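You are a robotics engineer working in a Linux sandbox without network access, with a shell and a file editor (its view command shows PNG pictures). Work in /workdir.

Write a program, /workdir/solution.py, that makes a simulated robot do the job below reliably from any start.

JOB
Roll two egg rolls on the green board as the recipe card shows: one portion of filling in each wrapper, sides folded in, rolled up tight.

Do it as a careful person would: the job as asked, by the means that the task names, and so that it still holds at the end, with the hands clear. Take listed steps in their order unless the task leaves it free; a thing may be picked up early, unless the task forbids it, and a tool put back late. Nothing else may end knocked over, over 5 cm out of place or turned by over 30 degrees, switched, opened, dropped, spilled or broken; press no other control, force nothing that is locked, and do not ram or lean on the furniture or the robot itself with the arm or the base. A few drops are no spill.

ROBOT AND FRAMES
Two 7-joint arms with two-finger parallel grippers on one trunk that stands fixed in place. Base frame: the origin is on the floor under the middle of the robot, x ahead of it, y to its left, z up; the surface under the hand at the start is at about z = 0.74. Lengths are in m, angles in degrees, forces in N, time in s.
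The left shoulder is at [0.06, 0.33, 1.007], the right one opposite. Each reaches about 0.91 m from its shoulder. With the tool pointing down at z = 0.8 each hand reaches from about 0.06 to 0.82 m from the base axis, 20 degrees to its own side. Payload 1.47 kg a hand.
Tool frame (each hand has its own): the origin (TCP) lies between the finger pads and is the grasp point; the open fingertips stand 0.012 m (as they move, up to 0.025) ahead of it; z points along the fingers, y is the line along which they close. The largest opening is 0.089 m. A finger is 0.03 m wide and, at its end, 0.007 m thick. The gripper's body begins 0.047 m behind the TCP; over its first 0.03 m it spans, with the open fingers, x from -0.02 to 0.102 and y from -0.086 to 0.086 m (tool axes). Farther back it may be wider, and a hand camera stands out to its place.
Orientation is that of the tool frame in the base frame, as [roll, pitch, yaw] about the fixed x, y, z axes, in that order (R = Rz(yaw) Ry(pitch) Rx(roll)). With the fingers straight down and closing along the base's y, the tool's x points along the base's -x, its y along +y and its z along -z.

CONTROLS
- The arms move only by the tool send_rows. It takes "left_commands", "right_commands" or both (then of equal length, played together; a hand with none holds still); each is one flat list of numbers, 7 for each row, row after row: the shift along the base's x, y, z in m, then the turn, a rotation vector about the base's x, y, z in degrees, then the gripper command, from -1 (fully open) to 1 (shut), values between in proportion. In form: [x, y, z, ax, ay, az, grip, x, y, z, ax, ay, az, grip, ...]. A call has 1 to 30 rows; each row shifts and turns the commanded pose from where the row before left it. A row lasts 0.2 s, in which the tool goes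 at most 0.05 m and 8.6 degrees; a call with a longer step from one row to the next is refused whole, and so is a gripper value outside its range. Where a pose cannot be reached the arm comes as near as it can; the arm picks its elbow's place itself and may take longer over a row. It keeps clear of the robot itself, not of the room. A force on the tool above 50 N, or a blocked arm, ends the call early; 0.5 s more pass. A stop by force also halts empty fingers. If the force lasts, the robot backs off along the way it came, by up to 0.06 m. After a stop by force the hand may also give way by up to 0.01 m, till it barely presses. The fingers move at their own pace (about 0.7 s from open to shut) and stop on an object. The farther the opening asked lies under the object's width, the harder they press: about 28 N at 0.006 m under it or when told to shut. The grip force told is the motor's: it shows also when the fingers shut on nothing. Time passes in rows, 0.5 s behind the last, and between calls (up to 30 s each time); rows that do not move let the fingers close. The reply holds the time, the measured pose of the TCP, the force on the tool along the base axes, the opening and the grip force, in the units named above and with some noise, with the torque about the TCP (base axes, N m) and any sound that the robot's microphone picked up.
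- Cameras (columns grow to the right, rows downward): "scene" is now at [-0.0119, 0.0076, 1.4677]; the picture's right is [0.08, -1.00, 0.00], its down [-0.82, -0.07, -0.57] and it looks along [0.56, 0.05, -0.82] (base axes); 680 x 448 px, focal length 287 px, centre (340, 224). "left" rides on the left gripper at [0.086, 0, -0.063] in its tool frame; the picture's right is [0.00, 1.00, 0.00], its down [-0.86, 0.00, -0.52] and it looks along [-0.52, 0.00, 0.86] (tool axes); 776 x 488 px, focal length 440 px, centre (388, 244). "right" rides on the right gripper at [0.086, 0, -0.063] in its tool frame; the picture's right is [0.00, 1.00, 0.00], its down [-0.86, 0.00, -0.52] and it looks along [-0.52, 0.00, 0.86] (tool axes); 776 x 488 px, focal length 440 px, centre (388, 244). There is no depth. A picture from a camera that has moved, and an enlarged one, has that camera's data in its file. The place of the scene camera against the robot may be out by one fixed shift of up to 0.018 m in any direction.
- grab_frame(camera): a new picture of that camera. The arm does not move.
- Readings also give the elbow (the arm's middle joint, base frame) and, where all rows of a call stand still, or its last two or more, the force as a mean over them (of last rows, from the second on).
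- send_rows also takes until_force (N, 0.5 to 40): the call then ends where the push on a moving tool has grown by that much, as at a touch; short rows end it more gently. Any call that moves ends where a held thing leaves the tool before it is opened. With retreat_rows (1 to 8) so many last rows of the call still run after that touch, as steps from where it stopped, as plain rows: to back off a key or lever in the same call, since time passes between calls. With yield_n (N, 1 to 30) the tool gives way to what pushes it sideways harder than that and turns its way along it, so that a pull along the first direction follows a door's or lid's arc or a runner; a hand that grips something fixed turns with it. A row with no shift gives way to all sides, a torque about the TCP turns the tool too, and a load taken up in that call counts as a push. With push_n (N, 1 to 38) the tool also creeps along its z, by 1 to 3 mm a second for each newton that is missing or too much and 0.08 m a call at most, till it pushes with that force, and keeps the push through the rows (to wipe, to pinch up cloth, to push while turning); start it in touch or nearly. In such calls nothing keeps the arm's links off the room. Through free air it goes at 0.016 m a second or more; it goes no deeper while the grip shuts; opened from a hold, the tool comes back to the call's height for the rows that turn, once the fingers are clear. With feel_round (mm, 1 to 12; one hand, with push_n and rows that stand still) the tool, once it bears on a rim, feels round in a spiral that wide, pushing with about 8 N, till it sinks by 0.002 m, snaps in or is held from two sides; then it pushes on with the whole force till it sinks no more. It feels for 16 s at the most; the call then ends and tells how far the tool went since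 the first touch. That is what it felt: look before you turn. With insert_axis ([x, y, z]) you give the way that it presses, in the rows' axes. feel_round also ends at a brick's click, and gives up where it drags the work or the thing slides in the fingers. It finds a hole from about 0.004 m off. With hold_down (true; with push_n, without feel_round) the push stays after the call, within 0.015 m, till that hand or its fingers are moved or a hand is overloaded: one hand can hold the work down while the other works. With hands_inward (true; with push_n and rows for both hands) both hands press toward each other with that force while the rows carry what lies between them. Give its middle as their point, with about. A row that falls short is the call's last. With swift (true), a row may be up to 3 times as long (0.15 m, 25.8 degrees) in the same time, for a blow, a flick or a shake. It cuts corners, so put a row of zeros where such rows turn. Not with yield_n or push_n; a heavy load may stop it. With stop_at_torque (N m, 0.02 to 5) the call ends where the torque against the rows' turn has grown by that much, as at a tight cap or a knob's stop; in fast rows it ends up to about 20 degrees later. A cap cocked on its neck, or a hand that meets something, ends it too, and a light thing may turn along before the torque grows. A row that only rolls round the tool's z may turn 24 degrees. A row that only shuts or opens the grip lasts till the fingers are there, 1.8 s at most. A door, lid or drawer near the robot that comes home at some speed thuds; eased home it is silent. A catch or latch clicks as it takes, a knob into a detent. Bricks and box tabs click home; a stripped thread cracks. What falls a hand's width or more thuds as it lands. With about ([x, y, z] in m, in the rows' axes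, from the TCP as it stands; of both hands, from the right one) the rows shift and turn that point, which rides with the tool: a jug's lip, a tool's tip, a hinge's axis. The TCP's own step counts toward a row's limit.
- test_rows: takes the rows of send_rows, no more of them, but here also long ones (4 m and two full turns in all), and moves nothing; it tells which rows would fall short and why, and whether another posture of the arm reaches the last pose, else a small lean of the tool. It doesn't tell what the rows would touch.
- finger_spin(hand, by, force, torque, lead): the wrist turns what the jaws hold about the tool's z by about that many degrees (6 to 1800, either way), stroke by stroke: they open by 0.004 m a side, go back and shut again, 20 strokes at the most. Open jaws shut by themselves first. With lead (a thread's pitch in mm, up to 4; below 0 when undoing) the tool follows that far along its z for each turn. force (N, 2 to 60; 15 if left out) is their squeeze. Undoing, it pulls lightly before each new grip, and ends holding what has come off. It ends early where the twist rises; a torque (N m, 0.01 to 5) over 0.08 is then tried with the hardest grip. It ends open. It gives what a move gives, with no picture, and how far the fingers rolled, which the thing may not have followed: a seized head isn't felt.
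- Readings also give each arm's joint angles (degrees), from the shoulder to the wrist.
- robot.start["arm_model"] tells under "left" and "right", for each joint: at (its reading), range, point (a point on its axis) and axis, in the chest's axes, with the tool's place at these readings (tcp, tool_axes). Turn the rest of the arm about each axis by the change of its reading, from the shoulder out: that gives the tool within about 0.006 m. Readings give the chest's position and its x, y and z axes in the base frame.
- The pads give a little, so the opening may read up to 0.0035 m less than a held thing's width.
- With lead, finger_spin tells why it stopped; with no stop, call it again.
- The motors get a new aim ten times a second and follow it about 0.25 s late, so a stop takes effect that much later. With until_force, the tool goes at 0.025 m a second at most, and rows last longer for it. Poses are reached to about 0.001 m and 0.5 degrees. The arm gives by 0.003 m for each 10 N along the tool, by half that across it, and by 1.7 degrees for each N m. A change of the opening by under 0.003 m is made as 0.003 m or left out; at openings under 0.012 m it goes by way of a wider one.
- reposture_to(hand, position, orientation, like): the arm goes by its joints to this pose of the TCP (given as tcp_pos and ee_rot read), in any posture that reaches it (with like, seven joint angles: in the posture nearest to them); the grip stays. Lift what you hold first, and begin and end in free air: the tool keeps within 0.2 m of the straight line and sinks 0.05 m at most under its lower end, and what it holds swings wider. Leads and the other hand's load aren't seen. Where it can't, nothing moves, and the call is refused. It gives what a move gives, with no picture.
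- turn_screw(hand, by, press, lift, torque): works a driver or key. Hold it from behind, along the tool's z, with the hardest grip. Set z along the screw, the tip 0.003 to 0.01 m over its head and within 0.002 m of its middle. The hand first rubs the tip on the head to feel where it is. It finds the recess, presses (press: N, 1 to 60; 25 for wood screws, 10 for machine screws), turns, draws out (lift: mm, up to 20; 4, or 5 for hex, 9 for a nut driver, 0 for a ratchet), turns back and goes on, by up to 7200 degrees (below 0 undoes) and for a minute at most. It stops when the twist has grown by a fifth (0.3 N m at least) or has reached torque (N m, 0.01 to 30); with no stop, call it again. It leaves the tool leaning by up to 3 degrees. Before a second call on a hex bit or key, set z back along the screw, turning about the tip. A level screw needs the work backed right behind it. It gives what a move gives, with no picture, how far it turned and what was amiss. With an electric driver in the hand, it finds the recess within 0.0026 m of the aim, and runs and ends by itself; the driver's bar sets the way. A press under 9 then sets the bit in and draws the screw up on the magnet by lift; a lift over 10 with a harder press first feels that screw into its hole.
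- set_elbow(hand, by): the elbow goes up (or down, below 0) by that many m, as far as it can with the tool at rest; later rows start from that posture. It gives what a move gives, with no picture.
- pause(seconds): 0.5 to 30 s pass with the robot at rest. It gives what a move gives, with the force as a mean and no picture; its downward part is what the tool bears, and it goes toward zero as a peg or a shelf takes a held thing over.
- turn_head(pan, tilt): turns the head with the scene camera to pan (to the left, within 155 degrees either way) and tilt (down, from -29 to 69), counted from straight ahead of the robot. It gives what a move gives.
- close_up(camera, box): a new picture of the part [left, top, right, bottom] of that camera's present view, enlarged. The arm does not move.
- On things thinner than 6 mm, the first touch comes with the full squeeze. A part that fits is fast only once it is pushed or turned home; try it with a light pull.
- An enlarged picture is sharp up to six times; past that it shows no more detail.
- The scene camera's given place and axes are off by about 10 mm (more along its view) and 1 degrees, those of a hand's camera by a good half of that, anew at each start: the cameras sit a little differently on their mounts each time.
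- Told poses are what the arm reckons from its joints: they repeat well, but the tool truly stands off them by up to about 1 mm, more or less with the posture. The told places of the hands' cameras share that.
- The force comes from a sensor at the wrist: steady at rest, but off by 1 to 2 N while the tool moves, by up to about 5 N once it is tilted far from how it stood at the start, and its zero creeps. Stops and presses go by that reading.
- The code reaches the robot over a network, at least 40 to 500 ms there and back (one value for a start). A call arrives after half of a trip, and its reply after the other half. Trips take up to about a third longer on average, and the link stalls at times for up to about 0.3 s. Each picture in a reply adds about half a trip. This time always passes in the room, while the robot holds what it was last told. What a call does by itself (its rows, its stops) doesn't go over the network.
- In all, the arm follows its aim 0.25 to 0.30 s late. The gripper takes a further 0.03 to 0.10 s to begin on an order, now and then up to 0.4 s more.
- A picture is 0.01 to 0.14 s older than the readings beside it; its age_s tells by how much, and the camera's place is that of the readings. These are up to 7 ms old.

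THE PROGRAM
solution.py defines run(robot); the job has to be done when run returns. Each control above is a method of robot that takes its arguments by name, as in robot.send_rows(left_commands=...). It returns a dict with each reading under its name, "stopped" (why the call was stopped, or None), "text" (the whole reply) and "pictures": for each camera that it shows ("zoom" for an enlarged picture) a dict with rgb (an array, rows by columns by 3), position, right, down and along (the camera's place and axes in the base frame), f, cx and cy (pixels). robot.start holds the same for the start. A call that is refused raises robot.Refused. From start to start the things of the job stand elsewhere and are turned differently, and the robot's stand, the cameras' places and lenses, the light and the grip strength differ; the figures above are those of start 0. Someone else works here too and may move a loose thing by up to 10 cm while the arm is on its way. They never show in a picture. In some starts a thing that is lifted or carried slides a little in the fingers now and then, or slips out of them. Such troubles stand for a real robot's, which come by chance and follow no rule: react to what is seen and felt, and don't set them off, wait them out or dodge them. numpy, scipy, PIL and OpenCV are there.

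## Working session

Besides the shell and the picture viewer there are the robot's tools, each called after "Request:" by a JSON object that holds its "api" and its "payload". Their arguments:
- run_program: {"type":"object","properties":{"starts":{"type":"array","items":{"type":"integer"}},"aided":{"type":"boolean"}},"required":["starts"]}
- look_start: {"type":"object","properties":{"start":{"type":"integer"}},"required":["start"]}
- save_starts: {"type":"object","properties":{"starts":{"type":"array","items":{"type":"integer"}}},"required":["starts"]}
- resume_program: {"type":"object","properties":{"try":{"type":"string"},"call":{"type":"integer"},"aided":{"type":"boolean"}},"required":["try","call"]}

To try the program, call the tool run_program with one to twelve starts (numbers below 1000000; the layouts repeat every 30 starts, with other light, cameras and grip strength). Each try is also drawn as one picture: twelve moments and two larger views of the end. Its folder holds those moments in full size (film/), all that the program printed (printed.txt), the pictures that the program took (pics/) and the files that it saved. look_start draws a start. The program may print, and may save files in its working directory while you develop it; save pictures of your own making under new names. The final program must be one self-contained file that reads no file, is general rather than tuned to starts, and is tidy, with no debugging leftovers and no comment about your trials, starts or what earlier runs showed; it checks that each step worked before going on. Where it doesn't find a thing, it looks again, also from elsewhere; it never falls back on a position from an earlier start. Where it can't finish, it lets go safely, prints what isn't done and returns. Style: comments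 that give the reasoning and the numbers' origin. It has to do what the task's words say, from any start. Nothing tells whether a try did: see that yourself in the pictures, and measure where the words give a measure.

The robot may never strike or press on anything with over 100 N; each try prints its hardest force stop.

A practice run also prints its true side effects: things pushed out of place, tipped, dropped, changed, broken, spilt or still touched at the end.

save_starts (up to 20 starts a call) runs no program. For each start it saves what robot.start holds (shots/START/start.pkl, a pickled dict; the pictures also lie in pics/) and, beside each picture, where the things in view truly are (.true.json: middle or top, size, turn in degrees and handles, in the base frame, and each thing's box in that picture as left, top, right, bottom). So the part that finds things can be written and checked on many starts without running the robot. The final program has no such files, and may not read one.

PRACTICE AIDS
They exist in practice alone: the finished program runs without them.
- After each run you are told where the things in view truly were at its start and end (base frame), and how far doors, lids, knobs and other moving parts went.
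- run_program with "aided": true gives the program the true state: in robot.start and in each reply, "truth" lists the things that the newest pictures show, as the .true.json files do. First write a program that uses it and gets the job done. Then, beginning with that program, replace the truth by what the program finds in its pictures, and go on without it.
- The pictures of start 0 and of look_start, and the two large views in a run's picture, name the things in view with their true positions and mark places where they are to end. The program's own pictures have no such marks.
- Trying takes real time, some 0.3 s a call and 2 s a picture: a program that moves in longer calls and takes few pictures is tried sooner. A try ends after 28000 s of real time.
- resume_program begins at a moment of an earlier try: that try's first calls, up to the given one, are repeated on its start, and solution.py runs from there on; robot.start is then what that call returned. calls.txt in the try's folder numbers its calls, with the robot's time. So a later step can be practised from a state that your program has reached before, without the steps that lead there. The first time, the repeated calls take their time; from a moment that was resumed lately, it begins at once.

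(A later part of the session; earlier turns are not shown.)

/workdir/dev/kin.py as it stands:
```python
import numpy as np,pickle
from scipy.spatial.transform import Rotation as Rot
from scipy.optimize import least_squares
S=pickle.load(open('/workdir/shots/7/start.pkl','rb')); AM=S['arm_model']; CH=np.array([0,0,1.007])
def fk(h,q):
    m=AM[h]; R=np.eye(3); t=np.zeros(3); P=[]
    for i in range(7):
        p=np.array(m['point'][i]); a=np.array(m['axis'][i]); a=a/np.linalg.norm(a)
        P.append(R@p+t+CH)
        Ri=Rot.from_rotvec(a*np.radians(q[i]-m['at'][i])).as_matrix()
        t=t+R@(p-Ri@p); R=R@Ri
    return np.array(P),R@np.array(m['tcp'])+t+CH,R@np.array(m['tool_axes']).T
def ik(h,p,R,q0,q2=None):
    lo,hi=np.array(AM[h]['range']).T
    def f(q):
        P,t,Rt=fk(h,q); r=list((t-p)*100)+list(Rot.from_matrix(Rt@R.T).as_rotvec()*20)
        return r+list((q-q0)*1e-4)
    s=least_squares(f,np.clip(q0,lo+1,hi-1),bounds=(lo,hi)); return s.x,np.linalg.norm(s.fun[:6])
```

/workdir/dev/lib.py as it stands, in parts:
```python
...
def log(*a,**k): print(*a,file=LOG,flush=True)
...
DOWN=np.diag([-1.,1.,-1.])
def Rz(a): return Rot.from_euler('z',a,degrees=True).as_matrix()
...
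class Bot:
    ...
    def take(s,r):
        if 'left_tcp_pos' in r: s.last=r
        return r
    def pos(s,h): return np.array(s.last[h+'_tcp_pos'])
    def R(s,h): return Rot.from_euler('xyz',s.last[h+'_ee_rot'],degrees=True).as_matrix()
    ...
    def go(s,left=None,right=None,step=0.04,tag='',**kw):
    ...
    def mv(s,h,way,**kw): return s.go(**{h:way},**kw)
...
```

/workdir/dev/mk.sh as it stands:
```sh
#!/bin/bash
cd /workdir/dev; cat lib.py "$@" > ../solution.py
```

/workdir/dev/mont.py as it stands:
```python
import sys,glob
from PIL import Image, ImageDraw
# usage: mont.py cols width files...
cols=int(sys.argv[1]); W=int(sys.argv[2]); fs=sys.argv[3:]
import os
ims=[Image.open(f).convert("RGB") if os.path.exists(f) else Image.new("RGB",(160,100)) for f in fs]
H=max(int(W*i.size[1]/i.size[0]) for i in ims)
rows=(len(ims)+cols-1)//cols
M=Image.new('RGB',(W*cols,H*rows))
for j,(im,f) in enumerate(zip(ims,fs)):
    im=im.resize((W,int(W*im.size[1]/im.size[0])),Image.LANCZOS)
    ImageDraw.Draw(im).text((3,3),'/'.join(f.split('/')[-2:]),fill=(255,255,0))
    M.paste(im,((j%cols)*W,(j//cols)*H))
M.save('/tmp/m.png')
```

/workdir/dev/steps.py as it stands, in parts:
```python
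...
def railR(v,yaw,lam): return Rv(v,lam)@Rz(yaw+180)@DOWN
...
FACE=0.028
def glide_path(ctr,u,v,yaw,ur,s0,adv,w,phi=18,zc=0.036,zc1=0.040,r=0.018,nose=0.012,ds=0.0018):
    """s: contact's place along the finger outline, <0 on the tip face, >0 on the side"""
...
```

View /tmp/m.png

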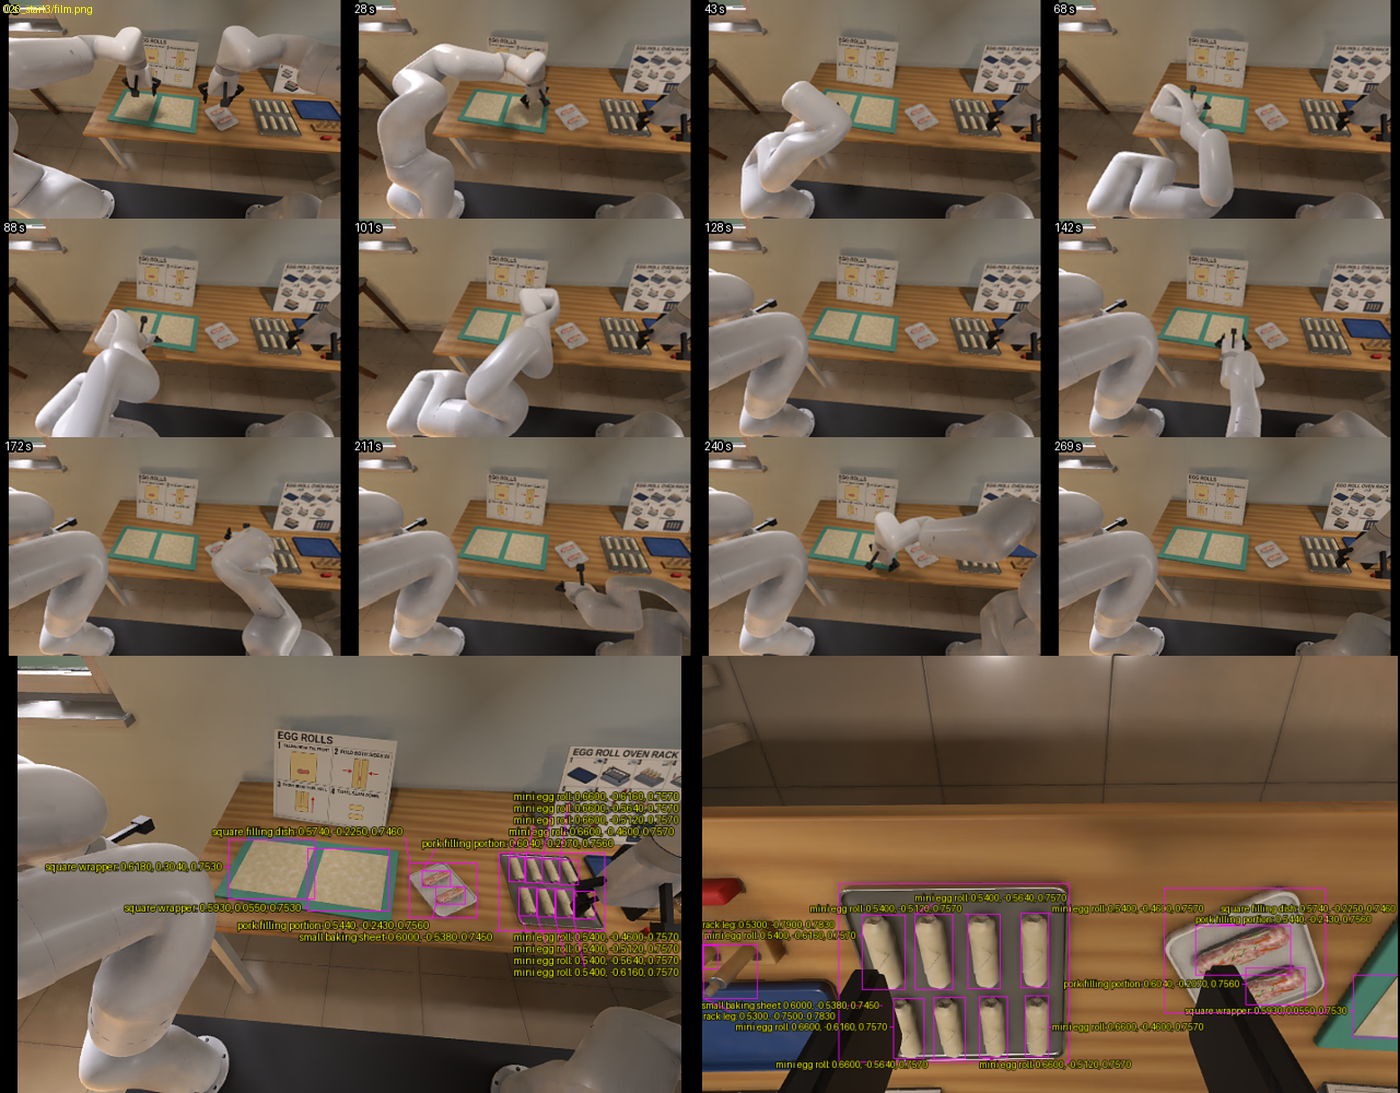

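```bash
cd /workdir/dev; cat > e21.py <<'EOF'
def run(robot):
    b=Bot(robot); u=np.array([1.,0,0]); v=np.array([0,1.,0])
    b.go(left={'p':[0.35,0.45,1.0]},right={'p':[0.35,-0.45,1.0]})
    for h,sg in(('left',1),('right',-1)):
        home=b.last[h+'_joint angles']; log('H',h,home)
        for d in (0.14,0.2,0.26,0.33,0.45,0.55):
          for al in (0.24,0.34,0.44,0.54):
            if np.hypot(d,al+0.076)>0.72: continue
            x=0.06+al; y=sg*(0.33-d); ctr=np.array([x,y,0.752+0.06])
            def J(tag,q):
                e=np.linalg.norm(b.pos(h)-q['p']); a=np.degrees(Rot.from_matrix(b.R(h)@q['R'].T).magnitude())
                log('J',h,al,d,tag,round(e,3),round(a),b.last[h+'_joint angles'])
            b.mv(h,[{'p':[x,y,0.9],'R':DOWN},{'R':Rz(sg*90)@DOWN},{'R':Rz(sg*179)@DOWN}],tag='turn')
            path=glide_path(ctr,u,v,0,0,0.002,0.068,0.06,phi=10,ds=0.01)
            b.mv(h,path[0]); J('f0',path[0]); b.mv(h,path[1:]); J('f1',path[-1])
            path=glide_path(ctr,u,v,0,0,-FACE,0.08,0.06,ds=0.007)
            b.mv(h,path[0]); J('s0',path[0]); b.mv(h,path[1:17]); J('s1',path[16]); b.mv(h,path[17:]); J('s2',path[-1])
            b.mv(h,[{'p':[x+0.05,y,0.93],'R':Rz(sg*179)@DOWN},{'R':Rz(sg*90)@DOWN},{'R':DOWN}],tag='back')
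            try: b.take(robot.reposture_to(hand=h,position=[0.35,sg*0.45,1.0],orientation=[180,0,180],like=home))
            except robot.Refused as e: log('refused',e)
        b.mv(h,{'p':[0.35,0.45*sg,1.0]})
EOF
./mk.sh steps.py e21.py
```

```text
(no output)
```

Request:
{"api": "run_program", "payload": {"starts": [3]}}

```text
start 3: the program ran to its end; ended at 1446 s after 423 calls; force stops 0; side effects: none; picture: runs/027_start3/film.png
truly, at the start (base frame, m): square wrapper middle [0.618, 0.304, 0.753], its own corners [[0.522, 0.422, 0.753], [0.5, 0.208, 0.753], [0.714, 0.186, 0.753], [0.736, 0.4, 0.753]], 100% lying open; square wrapper middle [0.593, 0.055, 0.753], its own corners [[0.497, 0.173, 0.753], [0.475, -0.041, 0.753], [0.689, -0.063, 0.753], [0.711, 0.151, 0.753]], 100% lying open; pork filling portion middle [0.544, -0.243, 0.756], turned -59.0 degrees; pork filling portion middle [0.604, -0.207, 0.756], turned -59.0 degrees; green rolling board middle [0.605, 0.179, 0.746], turned -96.0 degrees; square filling dish middle [0.574, -0.225, 0.746], turned -59.0 degrees; mini egg roll middle [0.54, -0.46, 0.757], turned 0.0 degrees
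truly, at the end (base frame, m): square wrapper middle [0.618, 0.304, 0.753], its own corners [[0.522, 0.422, 0.753], [0.5, 0.208, 0.753], [0.714, 0.186, 0.753], [0.736, 0.4, 0.753]], 100% lying open; square wrapper middle [0.593, 0.055, 0.753], its own corners [[0.497, 0.173, 0.753], [0.475, -0.041, 0.753], [0.689, -0.063, 0.753], [0.711, 0.151, 0.753]], 100% lying open; pork filling portion middle [0.544, -0.243, 0.756], turned -59.0 degrees; pork filling portion middle [0.604, -0.207, 0.756], turned -59.0 degrees; mini egg roll middle [0.54, -0.46, 0.757], turned 0.0 degrees; mini egg roll middle [0.54, -0.512, 0.757], turned 0.0 degrees; mini egg roll middle [0.54, -0.564, 0.757], turned 0.0 degrees; mini egg roll middle [0.54, -0.616, 0.757], turned 0.0 degrees; small baking sheet middle [0.6, -0.538, 0.745], turned -90.0 degrees; mini egg roll middle [0.66, -0.46, 0.757], turned 0.0 degrees; mini egg roll middle [0.66, -0.512, 0.757], turned 0.0 degrees; square filling dish middle [0.574, -0.225, 0.746], turned -59.0 degrees; mini egg roll middle [0.66, -0.564, 0.757], turned 0.0 degrees; rack leg middle [0.53, -0.75, 0.783], turned -90.0 degrees; mini egg roll middle [0.66, -0.616, 0.757], turned 0.0 degrees; rack leg middle [0.53, -0.79, 0.783], turned -90.0 degrees
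```

```bash
cd /workdir/dev; cat > /tmp/a.py <<'EOF'
import sys; sys.path.insert(0,'/workdir/dev')
from kin import *
row=''
for l in open('/workdir/runs/027_start3/log.txt'):
    if l[0] in 'Hr': print(l.strip()[:150])
    if l.startswith('J'):
        a=l.split(' ',7); h=a[1]; q=np.array(eval(a[7])); P,t,R=fk(h,q)
        lo,hi=np.array(AM[h]['range']).T; mg=np.minimum(q-lo,hi-q)
        if a[4]=='f0': row='%s d%s a%s '%(h[0],a[3],a[2])
        bad=float(a[5])>0.003 or int(a[6])>2
        if a[4]!='s0' or bad: row+='| %s%s z%3.0f e%.2f m%d:%2.0f '%(a[4],'!' if bad else ' ',(P[5]-t)[2]*1000,P[3][2],mg.argmin()+1,mg.min())
        if a[4]=='s2': print(row, q.round().astype(int))
EOF
python3 /tmp/a.py
```

```text
H left [30.1, -44.9, -40.1, 139.2, -27.6, 79.3, -175.3]
l d0.14 a0.24 | f0! z200 e1.11 m4: 0 | f1! z199 e1.05 m4:-0 | s1! z183 e1.24 m4:-0 | s2! z181 e1.24 m4: 0  [ 18 -46  25 181 -97  17 133]
l d0.14 a0.34 | f0  z116 e1.30 m7: 3 | f1  z116 e1.28 m7: 2 | s1  z169 e1.30 m4:14 | s2  z147 e1.29 m7: 7  [  23    6    3  153 -148   54  168]
l d0.14 a0.44 | f0  z118 e1.29 m7: 1 | f1  z117 e1.26 m7:-0 | s1  z170 e1.30 m7:13 | s2  z149 e1.27 m7: 4  [  33   19  -13  134 -153   44  171]
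l d0.14 a0.54 | f0  z-30 e1.18 m6:15 | f1  z-32 e1.13 m6:32 | s1  z 37 e1.23 m4:42 | s2  z  4 e1.15 m6:43  [ 38  51 -22 116  20 -52  11]
l d0.2 a0.24 | f0  z118 e1.30 m7: 7 | f1  z115 e1.29 m7: 6 | s1  z164 e1.28 m4: 8 | s2  z146 e1.30 m7:11  [   8    0   43  162 -123   61  164]
l d0.2 a0.34 | f0  z117 e1.30 m7: 7 | f1  z115 e1.28 m7:11 | s1  z168 e1.30 m7:16 | s2  z144 e1.28 m7:16  [  -2   12   38  148 -138   59  159]
l d0.2 a0.44 | f0  z -3 e1.08 m4:26 | f1  z -2 e1.05 m2:43 | s1  z109 e1.08 m4:26 | s2  z 86 e1.00 m2:29  [ 94  89 -79 137 -10 -42  98]
l d0.2 a0.54 | f0  z 16 e0.93 m5:-0 | f1  z 15 e0.92 m5: 2 | s1  z 85 e1.07 m5:22 | s2  z 51 e0.98 m5:14  [ 86  93 -78 101 160  17 -69]
l d0.26 a0.24 | f0  z100 e1.13 m4:16 | f1  z117 e1.25 m7: 0 | s1  z150 e1.19 m4:15 | s2  z142 e1.29 m7:18  [  -1   11   58  154 -117   70  157]
l d0.26 a0.34 | f0  z114 e1.29 m7:10 | f1  z116 e1.27 m7:11 | s1  z165 e1.30 m7:24 | s2  z143 e1.28 m7:16  [  38   15    6  140 -127   57  159]
l d0.26 a0.44 | f0  z-21 e1.11 m4:37 | f1  z-20 e1.07 m2:48 | s1  z 52 e1.17 m4:34 | s2  z 25 e1.10 m2:51  [ 91  67 -58 129  30 -34  45]
l d0.26 a0.54 | f0  z-32 e1.15 m6:32 | f1  z-30 e1.09 m6:47 | s1! z257 e1.06 m4:27 | s2  z  4 e1.12 m6:55  [ 56  59 -28 102  44 -40   3]
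l d0.33 a0.24 | f0  z113 e1.28 m7:14 | f1  z112 e1.26 m7:15 | s1  z164 e1.30 m7:27 | s2  z141 e1.28 m7:21  [  41   15   24  142 -108   69  154]
l d0.33 a0.34 | f0  z113 e1.27 m7:14 | f1  z114 e1.24 m7:11 | s1  z162 e1.29 m7:27 | s2  z143 e1.26 m7:18  [  71   23  -22  129 -115   50  157]
l d0.33 a0.44 | f0  z-30 e1.07 m2:47 | f1  z-28 e1.04 m2:42 | s1  z 44 e1.13 m4:47 | s2  z 14 e1.07 m2:46  [ 95  72 -57 117  48 -23  31]
l d0.33 a0.54 | f0  z-30 e1.09 m2:51 | f1  z-31 e1.03 m2:38 | s1! z257 e1.06 m4:26 | s2  z  5 e1.06 m2:44  [ 75  74 -50  93  57 -22  11]
l d0.45 a0.24 | f0  z108 e1.23 m7:26 | f1  z109 e1.21 m7:23 | s1  z158 e1.26 m7:36 | s2  z136 e1.23 m7:28  [ 99  33 -33 119 -88  51 147]
l d0.45 a0.34 | f0  z107 e1.21 m7:25 | f1  z110 e1.16 m7:22 | s1  z154 e1.25 m7:37 | s2  z136 e1.20 m7:29  [ 92  42 -40 109 -91  38 146]
l d0.45 a0.44 | f0  z109 e1.16 m7:23 | f1  z109 e1.11 m7:24 | s1! z252 e1.06 m4:27 | s2  z133 e1.17 m7:33  [ 75  49 -35  94 -94  32 142]
l d0.55 a0.24 | f0! z176 e1.20 m1:46 | f1! z168 e1.21 m1:49 | s1! z156 e1.19 m1:49 | s2  z121 e1.15 m7:46  [111  55 -50  99 -58  39 129]
l d0.55 a0.34 | f0  z 90 e1.11 m7:45 | f1  z 90 e1.08 m7:46 | s1! z249 e1.05 m4:24 | s2  z122 e1.14 m7:46  [ 91  55 -39  88 -69  38 129]
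H right [40.5, -51.6, -45.9, 138.2, -34.4, 84.3, -168.2]
r d0.14 a0.24 | f0! z200 e1.11 m4:-0 | f1! z200 e1.05 m4: 0 | s1! z185 e1.07 m4: 0 | s2! z180 e1.25 m4: 0  [ 20 -46  24 181 -99  19 136]
r d0.14 a0.34 | f0  z117 e1.30 m7: 3 | f1  z116 e1.28 m7: 3 | s1  z169 e1.30 m4:14 | s2  z147 e1.29 m7: 7  [  24    6    3  153 -148   54  168]
r d0.14 a0.44 | f0  z-15 e1.15 m6:21 | f1  z-16 e1.11 m6:31 | s1  z 95 e1.09 m4:22 | s2  z 69 e1.02 m2:34  [ 86  84 -74 140  -2 -53  84]
r d0.14 a0.54 | f0  z-30 e1.18 m6:15 | f1  z-33 e1.13 m6:31 | s1  z 35 e1.23 m4:42 | s2  z  6 e1.16 m6:43  [ 35  50 -18 116  21 -52   8]
r d0.2 a0.24 | f0  z116 e1.30 m7: 7 | f1  z116 e1.29 m7: 6 | s1  z164 e1.28 m4: 8 | s2  z147 e1.30 m7:11  [   5   -1   46  162 -122   60  164]
r d0.2 a0.34 | f0  z115 e1.30 m7: 7 | f1  z116 e1.28 m7: 9 | s1  z167 e1.30 m7:18 | s2  z144 e1.29 m7:15  [   7   11   29  148 -137   58  160]
r d0.2 a0.44 | f0  z-22 e1.15 m6:29 | f1  z-23 e1.11 m6:38 | s1  z 49 e1.20 m4:28 | s2  z 21 e1.13 m4:46  [ 80  60 -52 135  25 -46  41]
r d0.2 a0.54 | f0  z 14 e0.93 m5: 1 | f1  z 11 e0.91 m5: 3 | s1  z 83 e1.06 m5:23 | s2  z 48 e0.98 m5:16  [ 86  94 -78 100 159  17 -67]
r d0.26 a0.24 | f0  z107 e1.19 m4:18 | f1  z119 e1.25 m7: 0 | s1  z153 e1.20 m4:16 | s2  z144 e1.29 m7:20  [  -8   13   65  154 -118   72  156]
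r d0.26 a0.34 | f0  z116 e1.29 m7:10 | f1  z115 e1.27 m7:10 | s1  z164 e1.30 m7:24 | s2  z144 e1.28 m7:15  [  46   15   -3  140 -127   54  160]
r d0.26 a0.44 | f0  z-27 e1.14 m6:39 | f1  z-26 e1.10 m6:46 | s1  z 42 e1.19 m4:37 | s2  z 15 e1.12 m4:54  [ 84  60 -49 127  37 -39  31]
r d0.26 a0.54 | f0  z -9 e0.91 m2:12 | f1  z-10 e0.90 m2: 8 | s1! z257 e1.06 m4:23 | s2  z 35 e0.97 m2:24  [ 86  94 -77  92 148   8 -55]
r d0.33 a0.24 | f0  z113 e1.28 m7:14 | f1  z114 e1.27 m7:15 | s1  z163 e1.30 m7:27 | s2  z141 e1.28 m7:20  [  48   15   17  142 -108   67  155]
r d0.33 a0.34 | f0  z114 e1.27 m7:13 | f1  z117 e1.24 m7: 9 | s1  z163 e1.29 m7:27 | s2  z143 e1.25 m7:16  [  79   25  -30  129 -114   47  159]
r d0.33 a0.44 | f0  z-30 e1.08 m2:48 | f1  z-26 e1.05 m2:42 | s1  z 44 e1.13 m4:48 | s2  z 14 e1.07 m2:47  [ 95  71 -56 117  48 -24  31]
r d0.33 a0.54 | f0  z-25 e0.93 m2:16 | f1  z-25 e0.93 m2:15 | s1! z257 e1.06 m4:26 | s2  z 15 e0.99 m2:28  [ 83  90 -69  82 119  -3 -30]
r d0.45 a0.24 | f0  z108 e1.23 m7:26 | f1  z109 e1.20 m7:23 | s1  z157 e1.26 m7:36 | s2  z137 e1.23 m7:29  [101  33 -34 119 -86  50 146]
r d0.45 a0.34 | f0  z106 e1.18 m7:27 | f1  z109 e1.14 m7:23 | s1  z155 e1.24 m7:38 | s2  z136 e1.19 m7:29  [ 95  44 -44 109 -88  35 146]
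r d0.45 a0.44 | f0  z108 e1.16 m7:24 | f1  z109 e1.12 m7:24 | s1! z252 e1.06 m4:27 | s2  z133 e1.17 m7:32  [ 76  50 -36  94 -93  31 143]
r d0.55 a0.24 | f0! z172 e1.21 m1:48 | f1! z172 e1.21 m1:48 | s1! z157 e1.18 m1:48 | s2! z157 e1.18 m1:48  [127  48 -59 107 -23  36 100]
r d0.55 a0.34 | f0  z 95 e1.14 m7:41 | f1  z 95 e1.10 m7:42 | s1! z249 e1.08 m4:33 | s2  z123 e1.14 m7:46  [ 89  54 -36  88 -72  40 130]
```

```bash
cd /workdir/dev; cat > e22.py <<'EOF'
def run(robot):
    b=Bot(robot); u=np.array([1.,0,0]); v=np.array([0,1.,0])
    b.go(left={'p':[0.35,0.45,1.0]},right={'p':[0.35,-0.45,1.0]})
    for h,sg in(('left',1),('right',-1)):
        home=b.last[h+'_joint angles']; log('H',h,home)
        for d in ((-0.06,0.0,0.07,0.14,0.2,0.3) if h=='left' else (0.17,0.25,0.33,0.42,0.5,0.58)):
          for al in (0.22,0.3,0.38,0.46,0.54):
            if np.hypot(d,al-0.24)<0.13: continue
            x=0.06+al; y=sg*(0.33-d); ctr=np.array([x,y,0.752+0.04])
            def J(tag,q):
                e=np.linalg.norm(b.pos(h)-q['p']); a=np.degrees(Rot.from_matrix(b.R(h)@q['R'].T).magnitude())
                log('J',h,al,d,tag,round(e,3),round(a),b.last[h+'_joint angles']); return e<0.003 and a<2
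            b.mv(h,[{'p':[0.36,0,0.9],'R':DOWN},{'R':Rz(sg*90)@DOWN},{'R':Rz(sg*179)@DOWN},{'R':railR(v,0,-72)}],tag='turn')
            path=glide_path(ctr,u,v,0,0,0.002,0.068,0.06,phi=10,ds=0.01)
            b.mv(h,[{'p':path[0]['p']+Z*0.04,'R':path[0]['R']},path[0]]); ok=J('f0',path[0]); b.mv(h,path[1:]); ok&=J('f1',path[-1])
            q={'p':path[-1]['p']+Z*0.1-u*0.1,'R':railR(v,0,-55)}; b.mv(h,q); ok&=J('lk',q)
            path=glide_path(ctr+u*0.06,u,v,0,0,0.002,0.085,0.06,ds=0.01)
            b.mv(h,path[0]); ok&=J('s0',path[0]); b.mv(h,path[1:]); ok&=J('s2',path[-1])
            b.mv(h,[{'p':[0.36,0,0.9],'R':railR(v,0,-72)},{'R':Rz(sg*179)@DOWN},{'R':Rz(sg*90)@DOWN},{'R':DOWN}],tag='back')
            log('B',b.last[h+'_joint angles'])
            if not ok:
                try: b.take(robot.reposture_to(hand=h,position=[0.35,sg*0.45,1.0],orientation=[180,0,180],like=home))
                except robot.Refused as e: log('refused',e)
        b.mv(h,{'p':[0.35,0.45*sg,1.0]})
EOF
./mk.sh steps.py e22.py
```

```text
(no output)
```

Request:
{"api": "run_program", "payload": {"starts": [3], "aided": true}}

```text
start 3: the program ran to its end; ended at 1640 s after 504 calls; force stops 0; side effects: none; picture: runs/028_start3/film.png
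truly, at the start (base frame, m): square wrapper middle [0.618, 0.304, 0.753], its own corners [[0.522, 0.422, 0.753], [0.5, 0.208, 0.753], [0.714, 0.186, 0.753], [0.736, 0.4, 0.753]], 100% lying open; square wrapper middle [0.593, 0.055, 0.753], its own corners [[0.497, 0.173, 0.753], [0.475, -0.041, 0.753], [0.689, -0.063, 0.753], [0.711, 0.151, 0.753]], 100% lying open; pork filling portion middle [0.544, -0.243, 0.756], turned -59.0 degrees; pork filling portion middle [0.604, -0.207, 0.756], turned -59.0 degrees; green rolling board middle [0.605, 0.179, 0.746], turned -96.0 degrees; square filling dish middle [0.574, -0.225, 0.746], turned -59.0 degrees; mini egg roll middle [0.54, -0.46, 0.757], turned 0.0 degrees
truly, at the end (base frame, m): square wrapper middle [0.618, 0.304, 0.753], its own corners [[0.522, 0.422, 0.753], [0.5, 0.208, 0.753], [0.714, 0.186, 0.753], [0.736, 0.4, 0.753]], 100% lying open; square wrapper middle [0.593, 0.055, 0.753], its own corners [[0.497, 0.173, 0.753], [0.475, -0.041, 0.753], [0.689, -0.063, 0.753], [0.711, 0.151, 0.753]], 100% lying open; pork filling portion middle [0.544, -0.243, 0.756], turned -59.0 degrees; pork filling portion middle [0.604, -0.207, 0.756], turned -59.0 degrees; mini egg roll middle [0.54, -0.46, 0.757], turned 0.0 degrees; mini egg roll middle [0.54, -0.512, 0.757], turned 0.0 degrees; mini egg roll middle [0.54, -0.564, 0.757], turned 0.0 degrees; mini egg roll middle [0.54, -0.616, 0.757], turned 0.0 degrees; small baking sheet middle [0.6, -0.538, 0.745], turned -90.0 degrees; mini egg roll middle [0.66, -0.46, 0.757], turned 0.0 degrees; mini egg roll middle [0.66, -0.512, 0.757], turned 0.0 degrees; square filling dish middle [0.574, -0.225, 0.746], turned -59.0 degrees; mini egg roll middle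 [0.66, -0.564, 0.757], turned 0.0 degrees; rack leg middle [0.53, -0.75, 0.783], turned -90.0 degrees; mini egg roll middle [0.66, -0.616, 0.757], turned 0.0 degrees; rack leg middle [0.53, -0.79, 0.783], turned -90.0 degrees
```

```bash
cd /workdir/dev; cat > /tmp/a.py <<'EOF'
import sys; sys.path.insert(0,'/workdir/dev')
from kin import *
row=''
for l in open('/workdir/runs/028_start3/log.txt'):
    if l[0] in 'Hr': print(l.strip()[:150])
    if l[0]=='B': print(row,'B j5,6 %d %d'%tuple(eval(l[2:])[4:6]))
    if l.startswith('J'):
        a=l.split(' ',7); h=a[1]; q=np.array(eval(a[7])); P,t,R=fk(h,q)
        lo,hi=np.array(AM[h]['range']).T; mg=np.minimum(q-lo,hi-q)
        if a[4]=='f0': row='%s d%s a%s '%(h[0],a[3],a[2])
        bad=float(a[5])>0.003 or int(a[6])>2
        if a[4] in('f0','f1','s2') or bad: row+='|%s%s z%3.0f m%d:%2.0f'%(a[4],'!' if bad else ' ',(P[5]-t)[2]*1000,mg.argmin()+1,mg.min())
EOF
python3 /tmp/a.py
```

```text
H left [29.9, -44.8, -40.2, 139.3, -27.6, 79.2, -175.4]
l d-0.06 a0.38 |f0! z127 m7:-1|f1! z124 m5:-1|lk! z129 m5:-0|s0! z130 m5:-1|s2! z130 m5:-0 B j5,6 0 51
l d-0.06 a0.46 |f0! z122 m5:-1|f1! z122 m7:-0|lk! z132 m7:-0|s0! z134 m7:-0|s2! z137 m7:-1 B j5,6 0 51
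l d-0.06 a0.54 |f0! z124 m7:-0|f1! z124 m5:-1|lk! z130 m5:-0|s0! z132 m5:-0|s2! z131 m5: 0 B j5,6 -62 83
l d0.0 a0.38 |f0! z120 m5:-1|f1! z118 m7:-0|s0! z130 m5:-0|s2! z118 m5: 0 B j5,6 -81 112
l d0.0 a0.46 |f0! z119 m5:-1|f1! z119 m5:-0|s0! z117 m5:-0|s2! z 76 m5:-0 B j5,6 -80 111
l d0.0 a0.54 |f0! z119 m7:-0|f1! z119 m7:-0|s0! z198 m7:-1|s2  z110 m5: 4 B j5,6 -81 113
l d0.07 a0.38 |f0  z116 m4: 4|f1  z110 m5: 1|s2  z139 m5: 6 B j5,6 -70 95
l d0.07 a0.46 |f0  z118 m7: 2|f1  z116 m5: 5|s2  z143 m5: 7 B j5,6 0 51
l d0.07 a0.54 |f0  z116 m7: 5|f1  z115 m5: 3|s2  z141 m5: 9 B j5,6 0 51
l d0.14 a0.22 |f0! z116 m4: 0|f1  z113 m4: 7|s2! z133 m2: 0 B j5,6 1 -94
l d0.14 a0.3 |f0! z117 m7:-1|f1  z110 m4:18|s2  z136 m5:16 B j5,6 -74 101
l d0.14 a0.38 |f0  z117 m7:-1|f1  z117 m7:-1|s2  z147 m7: 2 B j5,6 0 51
l d0.14 a0.46 |f0  z117 m7: 2|f1  z116 m7: 3|s2  z147 m7:11 B j5,6 0 51
l d0.14 a0.54 |f0  z116 m7: 4|f1  z118 m7: 7|s2  z144 m7:16 B j5,6 0 51
l d0.2 a0.22 |f0  z117 m7: 1|f1  z117 m7: 3|s2  z146 m7:11 B j5,6 0 51
l d0.2 a0.3 |f0  z117 m7: 3|f1  z116 m7: 7|s2  z144 m7:16 B j5,6 0 51
l d0.2 a0.38 |f0  z115 m7: 6|f1  z115 m7:13|s2  z142 m7:22 B j5,6 0 51
l d0.2 a0.46 |f0  z114 m7:11|f1  z111 m7:16|s2  z139 m5:26 B j5,6 0 51
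l d0.2 a0.54 |f0  z113 m7:15|f1  z110 m5:20|s2  z132 m5:27 B j5,6 0 51
l d0.3 a0.22 |f0  z116 m7: 8|f1  z115 m7:13|s2  z140 m7:22 B j5,6 0 51
l d0.3 a0.3 |f0  z113 m7:12|f1  z112 m7:18|s2  z136 m7:28 B j5,6 0 51
l d0.3 a0.38 |f0  z112 m7:17|f1  z108 m7:24|s2  z132 m5:36 B j5,6 0 51
l d0.3 a0.46 |f0  z109 m7:23|f1  z105 m7:29|s2  z126 m5:34 B j5,6 0 51
l d0.3 a0.54 |f0  z105 m7:27|f1  z101 m5:28|s2  z117 m5:35 B j5,6 0 51
H right [40.4, -51.5, -45.8, 138.1, -34.3, 84.2, -168.3]
r d0.17 a0.22 |f0  z118 m7:-0|f1! z119 m7:-0|s2  z149 m7:-0 B j5,6 0 51
r d0.17 a0.3 |f0  z117 m7:-1|f1  z119 m7:-0|s2  z147 m7: 2 B j5,6 0 51
r d0.17 a0.38 |f0  z117 m7: 1|f1  z117 m7: 2|s2  z146 m7: 5 B j5,6 0 51
r d0.17 a0.46 |f0  z117 m7: 4|f1  z116 m7: 6|s2  z145 m7:11 B j5,6 0 51
r d0.17 a0.54 |f0  z118 m7: 5|f1  z115 m7: 7|s2  z143 m7:17 B j5,6 0 51
r d0.25 a0.22 |f0  z117 m7: 4|f1  z117 m7: 6|s2  z146 m7:13 B j5,6 0 51
r d0.25 a0.3 |f0  z116 m7: 6|f1  z115 m7: 9|s2  z144 m7:16 B j5,6 0 51
r d0.25 a0.38 |f0  z114 m7: 9|f1  z115 m7:12|s2  z143 m7:20 B j5,6 0 51
r d0.25 a0.46 |f0  z114 m7:11|f1  z113 m7:16|s2  z138 m7:25 B j5,6 0 51
r d0.25 a0.54 |f0  z113 m7:14|f1  z111 m7:19|s2  z133 m7:34 B j5,6 0 51
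r d0.33 a0.22 |f0  z115 m7:10|f1  z114 m7:14|s2  z141 m7:21 B j5,6 0 51
r d0.33 a0.3 |f0  z113 m7:13|f1  z114 m7:17|s2  z138 m7:25 B j5,6 0 51
r d0.33 a0.38 |f0  z112 m7:16|f1  z110 m7:20|s2  z135 m7:30 B j5,6 0 51
r d0.33 a0.46 |f0  z112 m7:20|f1  z107 m7:25|s2  z130 m7:37 B j5,6 0 51
r d0.33 a0.54 |f0  z109 m7:23|f1  z104 m7:30|s2  z119 m5:44 B j5,6 0 51
r d0.42 a0.22 |f0  z111 m7:18|f1  z111 m7:22|s2  z135 m7:30 B j5,6 0 51
r d0.42 a0.3 |f0  z110 m7:21|f1  z107 m7:26|s2  z131 m7:34 B j5,6 0 51
r d0.42 a0.38 |f0  z107 m7:24|f1  z105 m7:29|s2  z128 m7:40 B j5,6 0 51
r d0.42 a0.46 |f0  z106 m7:28|f1  z101 m7:34|s2  z120 m7:48 B j5,6 0 51
r d0.42 a0.54 |f0  z103 m7:32|f1  z 96 m7:41|s2  z101 m2:39 B j5,6 0 51
r d0.5 a0.22 |f0  z107 m7:27|f1  z107 m7:26|s2  z134 m7:32 B j5,6 0 51
r d0.5 a0.3 |f0  z107 m7:26|f1  z106 m7:27|s2  z131 m7:36 B j5,6 0 51
r d0.5 a0.38 |f0  z106 m7:27|f1  z105 m7:30|s2  z124 m7:42 B j5,6 0 51
r d0.5 a0.46 |f0  z104 m7:29|f1  z100 m7:35|s2  z111 m2:46 B j5,6 0 51
r d0.5 a0.54 |f0  z102 m7:32|f1  z 92 m7:44|s2! z 86 m4:22 B j5,6 0 51
r d0.58 a0.22 |f0! z109 m7:33|f1! z 77 m5:15|lk! z 76 m5:15|s0! z 78 m5:16|s2! z 78 m5:16 B j5,6 -83 116
r d0.58 a0.3 |f0! z100 m7:37|f1! z101 m7:37|s2  z118 m7:49 B j5,6 0 51
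r d0.58 a0.38 |f0  z 98 m7:37|f1  z 93 m7:43|s2  z106 m2:43 B j5,6 0 51
r d0.58 a0.46 |f0  z 94 m7:41|f1  z 84 m2:46|s2! z 93 m4:30 B j5,6 0 51
r d0.58 a0.54 |f0  z 90 m7:45|f1! z 66 m4:23|s0! z104 m2:48|s2! z 90 m4:24 B j5,6 0 51
```

```bash
cd /workdir; ls shots/7 shots/7/pics; python3 -c "
import json;d=json.load(open('shots/7/pics/000_scene.true.json'));print(json.dumps(d)[:900])"; cat > /tmp/a.py <<'EOF'
import pickle,json,glob,numpy as np,cv2
def proj(pic,P):
    d=np.asarray(P,float)-np.array(pic['position']); z=d@np.array(pic['along'])
    return np.stack([pic['cx']+pic['f']*(d@np.array(pic['right']))/z,pic['cy']+pic['f']*(d@np.array(pic['down']))/z],-1)
for s in sorted(glob.glob('shots/*'),key=lambda x:int(x.split('/')[1])):
    st=pickle.load(open(s+'/start.pkl','rb')); out=s[6:].rjust(4)
    for cam in('scene','left','right'):
        pic=st['pictures'][cam]; im=cv2.GaussianBlur(np.array(pic['rgb'],np.float32),(0,0),1)
        T=json.load(open(s+'/pics/000_%s.true.json'%cam)); T=T if isinstance(T,list) else T['things']
        out+=' |'
        for nm in('green','wrapper','pork','dish'):
            ts=[t for t in T if nm in t['name']]
            if not ts: out+=' '*14; continue
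            px=[]
            for t in ts:
                x0,y0,x1,y1=[int(x) for x in t['box']]; k={'pork':.3,'wrapper':.3}.get(nm,0); dx,dy=int((x1-x0)*k),int((y1-y0)*k)
                px.append(im[max(0,y0+dy):y1-dy,max(0,x0+dx):x1-dx].reshape(-1,3))
            p=np.concatenate(px)+1
            a=np.log(p[:,0]/p[:,1]); b=np.log(p[:,1]/p[:,2])
            m={'green':a<-0.3,'wrapper':(a>-0.2)&(p.sum(1)>200),'pork':p.sum(1)>150,'dish':(np.abs(a)<0.2)&(b<0.3)&(p.sum(1)>200)}[nm]
            out+=' %4.0f %3.0f %3.0f '%(np.median(a[m])*100,np.median(b[m])*100,np.median(p[m,1])) if m.sum()>5 else ' '*14
    print(out)
EOF
python3 /tmp/a.py
```

```text
shots/7:
pics
start.pkl

shots/7/pics:
000_left.json
000_left.png
000_left.true.json
000_right.json
000_right.png
000_right.true.json
000_scene.json
000_scene.png
000_scene.true.json
{"time_s": 0.0, "things": [{"name": "square wrapper", "centre": [0.482, 0.239, 0.753], "corners": [[0.375, 0.348, 0.753], [0.373, 0.133, 0.753], [0.588, 0.13, 0.753], [0.59, 0.345, 0.753]], "top_z": 0.753, "own_corners": [[0.375, 0.348, 0.753], [0.373, 0.133, 0.753], [0.588, 0.13, 0.753], [0.59, 0.345, 0.753]], "lies_open": 1.0, "box": [239, 178, 327, 245]}, {"name": "square wrapper", "centre": [0.479, -0.011, 0.753], "corners": [[0.373, 0.098, 0.753], [0.371, -0.117, 0.753], [0.586, -0.12, 0.753], [0.588, 0.095, 0.753]], "top_z": 0.753, "own_corners": [[0.373, 0.098, 0.753], [0.371, -0.117, 0.753], [0.586, -0.12, 0.753], [0.588, 0.095, 0.753]], "lies_open": 1.0, "box": [326, 187, 407, 257]}, {"name": "pork filling portion", "centre": [0.499, -0.268, 0.756], "size": [0.095, 0.029, 0.023], "yaw": -78.0, "tilt": 0, "foot_top_z": [0.745, 0.768], "box": [442, 218, 476, 228]}, {"name": "pork Traceback (most recent call last):
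  File "/tmp/a.py", line 16, in <module>
    x0,y0,x1,y1=[int(x) for x in t['box']]; k={'pork':.3,'wrapper':.3}.get(nm,0); dx,dy=int((x1-x0)*k),int((y1-y0)*k)
                                 ~^^^^^^^
KeyError: 'box'
```

```bash
cd /workdir; sed -i "s/if nm in t\['name'\]\]/if nm in t['name'] and 'box' in t]/" /tmp/a.py; python3 /tmp/a.py 2>&1 | tail -26; python3 dev/mont.py 4 480 shots/{0,1,2,4,5,6,8,9,10,11,12,13,14,157,217,247}/pics/000_scene.png
```

```text
   0 |  -52  20 129     9  25 155    21  19 133     8  13 136  |  -54  21 133    12  27 159                              |  -55  17 130     9  25 167    22  16 128     5  11 138 
   1 |  -50  18 106    12  22 147    24  17 115     8   7 126  |  -63  10 118     1  17 164    24   6 108    -4   0 153  |  -59  14 112     6  20 149    18  15 116     2   5 124 
   2 |  -51  14 149     9  20 192    20  14 142     6   7 148  |  -51  11 164    10  18 212                   6   4 199  |  -47  12 190     4  19 246    26  14 172    10   5 188 
   3 |  -47  19 115    14  26 151    28  18 107    11  11 116  |  -52  16 110    11  24 146                   8  10 126  |  -53  14 121    10  22 161    24  13 100     6   7 115 
   4 |  -53  18 123    11  23 159    23  15 138     8   9 139  |  -54  17 121    12  22 154    31  10 118     7   7 140  |  -54  14 143    10  20 185    24  13 146     6   6 153 
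   5 |  -48  14 159    10  19 208    19  14 157     8   8 166  |  -58  10 159     5  16 203    25   5 135     1   4 173  |  -48  12 150    11  19 191    21  14 152     7   6 164 
   6 |  -56  17 135     8  23 162    18  17 134     5   8 147  |  -56  20 136     9  27 170                   4  11 160  |  -54  17 153     9  22 194    22  17 142     5   8 160 
   7 |  -49  19 125    14  26 139    27  19 125    11  11 136  |  -52  16 131    12  23 139                   7   8 148  |  -53  16 121    11  23 154    24  15 124     7   8 135 
   8 |  -52  15 113     9  22 145    22  14 105     6   8 109  |  -53  15 120    11  23 151                              |  -53  16 121    11  24 157    26  12 103     6   8 116 
   9 |  -51  10 139     4  16 173    15  13 127     4   7 131  |  -53  13 137     8  20 172                   6  11 145  |  -51  17 119     9  23 149    21  20 112     5  11 123 
  10 |  -50  11 161     6  18 205    20  16 126     5   9 129  |  -62   7 163    -1  13 213                  -4   2 131  |  -51  10 165     6  17 212    20   9 138     3   4 149 
  11 |  -51  17 122    14  24 155    25  13 138    11  10 137  |  -54  15 138    11  22 178    36  12 107     9  10 156  |  -49  18 128    16  24 162    26  14 135    12  10 139 
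  12 |  -55  17 136     8  23 187    18  14 162     5  10 166  |  -56  18 125    11  25 168    33  15 105     7  11 154  |  -53  19 152    11  24 195    24  16 162     7  10 177 
  13 |  -51  17 138    10  23 156    22  18 127     7   9 138  |  -53  18 125    11  23 174                              |  -51  17 152    11  23 195    24  18 134     7   9 152 
  14 |  -50  14 150     6  20 192    21  17 134     6  12 141  |  -56  13 148     5  19 186                              |  -47  19 166    13  27 206    23  19 155     9  13 178 
  37 |  -54  18 115    10  24 144    24  18  98     7  10 106  |  -60  16 114     7  24 153                   2   8 144  |  -53  17 127    11  24 164    25  18 106     7  10 118 
  67 |  -52  13 134     9  18 164    21  11 117     7   6 120  |  -51  13 134    11  19 167                   7   5 163  |  -53  14 131    11  20 165    23  12 102     6   5 113 
  97 |  -55  18 139     7  24 175    19  18 135     4  10 146  |  -51  20 148    13  26 192    31  16  88     8  11 175  |  -58  15 123     7  21 155    19  14 123     3   7 137 
 127 |  -54  17 129     9  23 140    22  15 143     7   9 140  |  -56  15 144     7  21 183    25  10 149     4   7 156  |  -52  19 134    13  25 167    25  17 144     8  10 150 
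 157 |  -52  19 134    11  26 155    24  20 121     8  12 125  |  -57  20  90    11  27 119                   6  12 109  |  -52  21 129    12  27 165    25  20 110     8  14 119 
 187 |  -51  20 136    12  25 148    25  19 123    10  12 134  |  -50  17 156    10  23 173                              |  -51  18 149    13  24 189    24  16 145     8  10 153 
 217 |  -47  21 133    14  26 171    27  21 116    12  14 122  |  -53  19 155    10  25 193                              |  -51  17 144    11  24 183    24  19 113     7  11 126 
 247 |  -52  15 128     9  20 143    22  14 110     7   8 115  |  -51  13 145     9  20 178                   6   8 152  |  -50  12 122    11  19 153    24  12 104     8   6 112 
```

View /tmp/m.png

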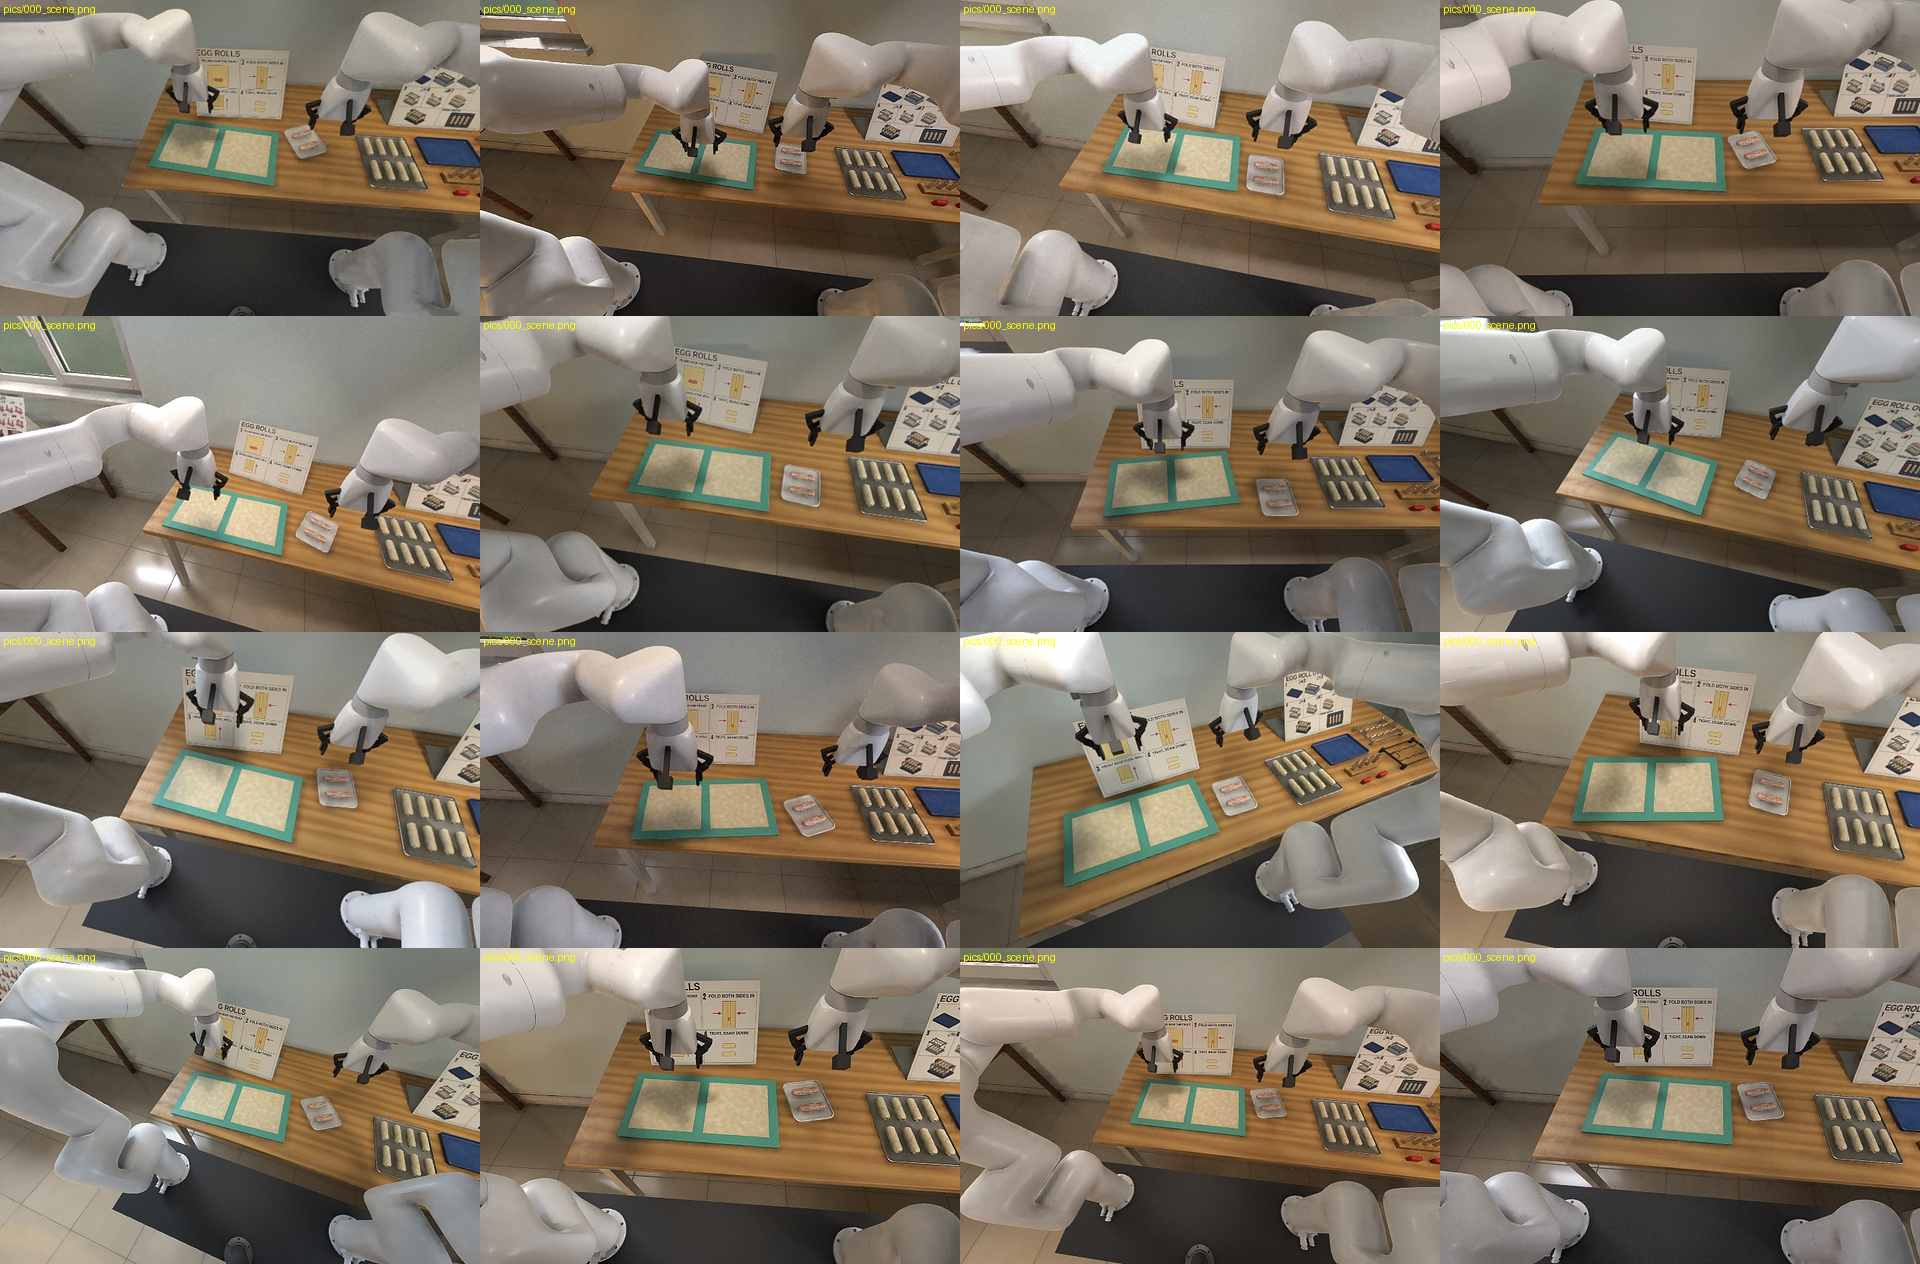

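```bash
cd /workdir; cat > /tmp/a.py <<'EOF'
import pickle,json,glob,numpy as np,cv2,sys
sys.path.insert(0,'dev')
def proj(pic,P):
    d=np.asarray(P,float)-np.array(pic['position']); z=d@np.array(pic['along'])
    return np.stack([pic['cx']+pic['f']*(d@np.array(pic['right']))/z,pic['cy']+pic['f']*(d@np.array(pic['down']))/z],-1)
def load(p):
    d=json.load(open(p+'.json')); d['rgb']=cv2.imread(p+'.png')[...,::-1]; return d
tiles=[]
def tile(pic,c,z,half=0.13):
    a=np.arange(half,-half,-0.001); P=np.zeros((len(a),len(a),3)); P[...,0]=c[0]+a[:,None]; P[...,1]=c[1]+a[None,:]; P[...,2]=z
    q=proj(pic,P).astype(np.float32); im=cv2.remap(np.ascontiguousarray(pic['rgb']),q[...,0],q[...,1],cv2.INTER_LINEAR)
    L=np.log(cv2.GaussianBlur(im.astype(np.float32),(0,0),2)+4); p=(L[...,0]-L[...,1])-0.6*(L[...,1]-L[...,2])
    m=cv2.applyColorMap(np.clip((p+0.1)/0.4*255,0,255).astype(np.uint8),cv2.COLORMAP_JET)
    tiles.append(np.vstack([im[...,::-1],m]))
for s in (1,5,9,10,157,217,247):
    st=pickle.load(open('shots/%d/start.pkl'%s,'rb')); T=json.load(open('shots/%d/pics/000_scene.true.json'%s))['things']
    c=[t for t in T if 'dish' in t['name']][0]['centre']; tile(st['pictures']['scene'],c,0.76)
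for s in (7,37,67,97,157,187,247):
    fs=sorted(glob.glob('runs/024_start%d/pics/*right.png'%s)); tile(load(fs[1][:-4]),[0.534,-0.261],0.76)
for s in (7,37,67,97,157,187,247):
    fs=sorted(glob.glob('runs/024_start%d/pics/*right.png'%s)); tile(load(fs[2 if s%2 else 5][:-4] if s not in(37,97,187) else fs[5][:-4]),[0.45,-0.01],0.765)
cv2.imwrite('/tmp/m.png',np.vstack([np.hstack(tiles[i:i+7]) for i in (0,7,14)]))
EOF
python3 /tmp/a.py
```

```text
(no output)
```

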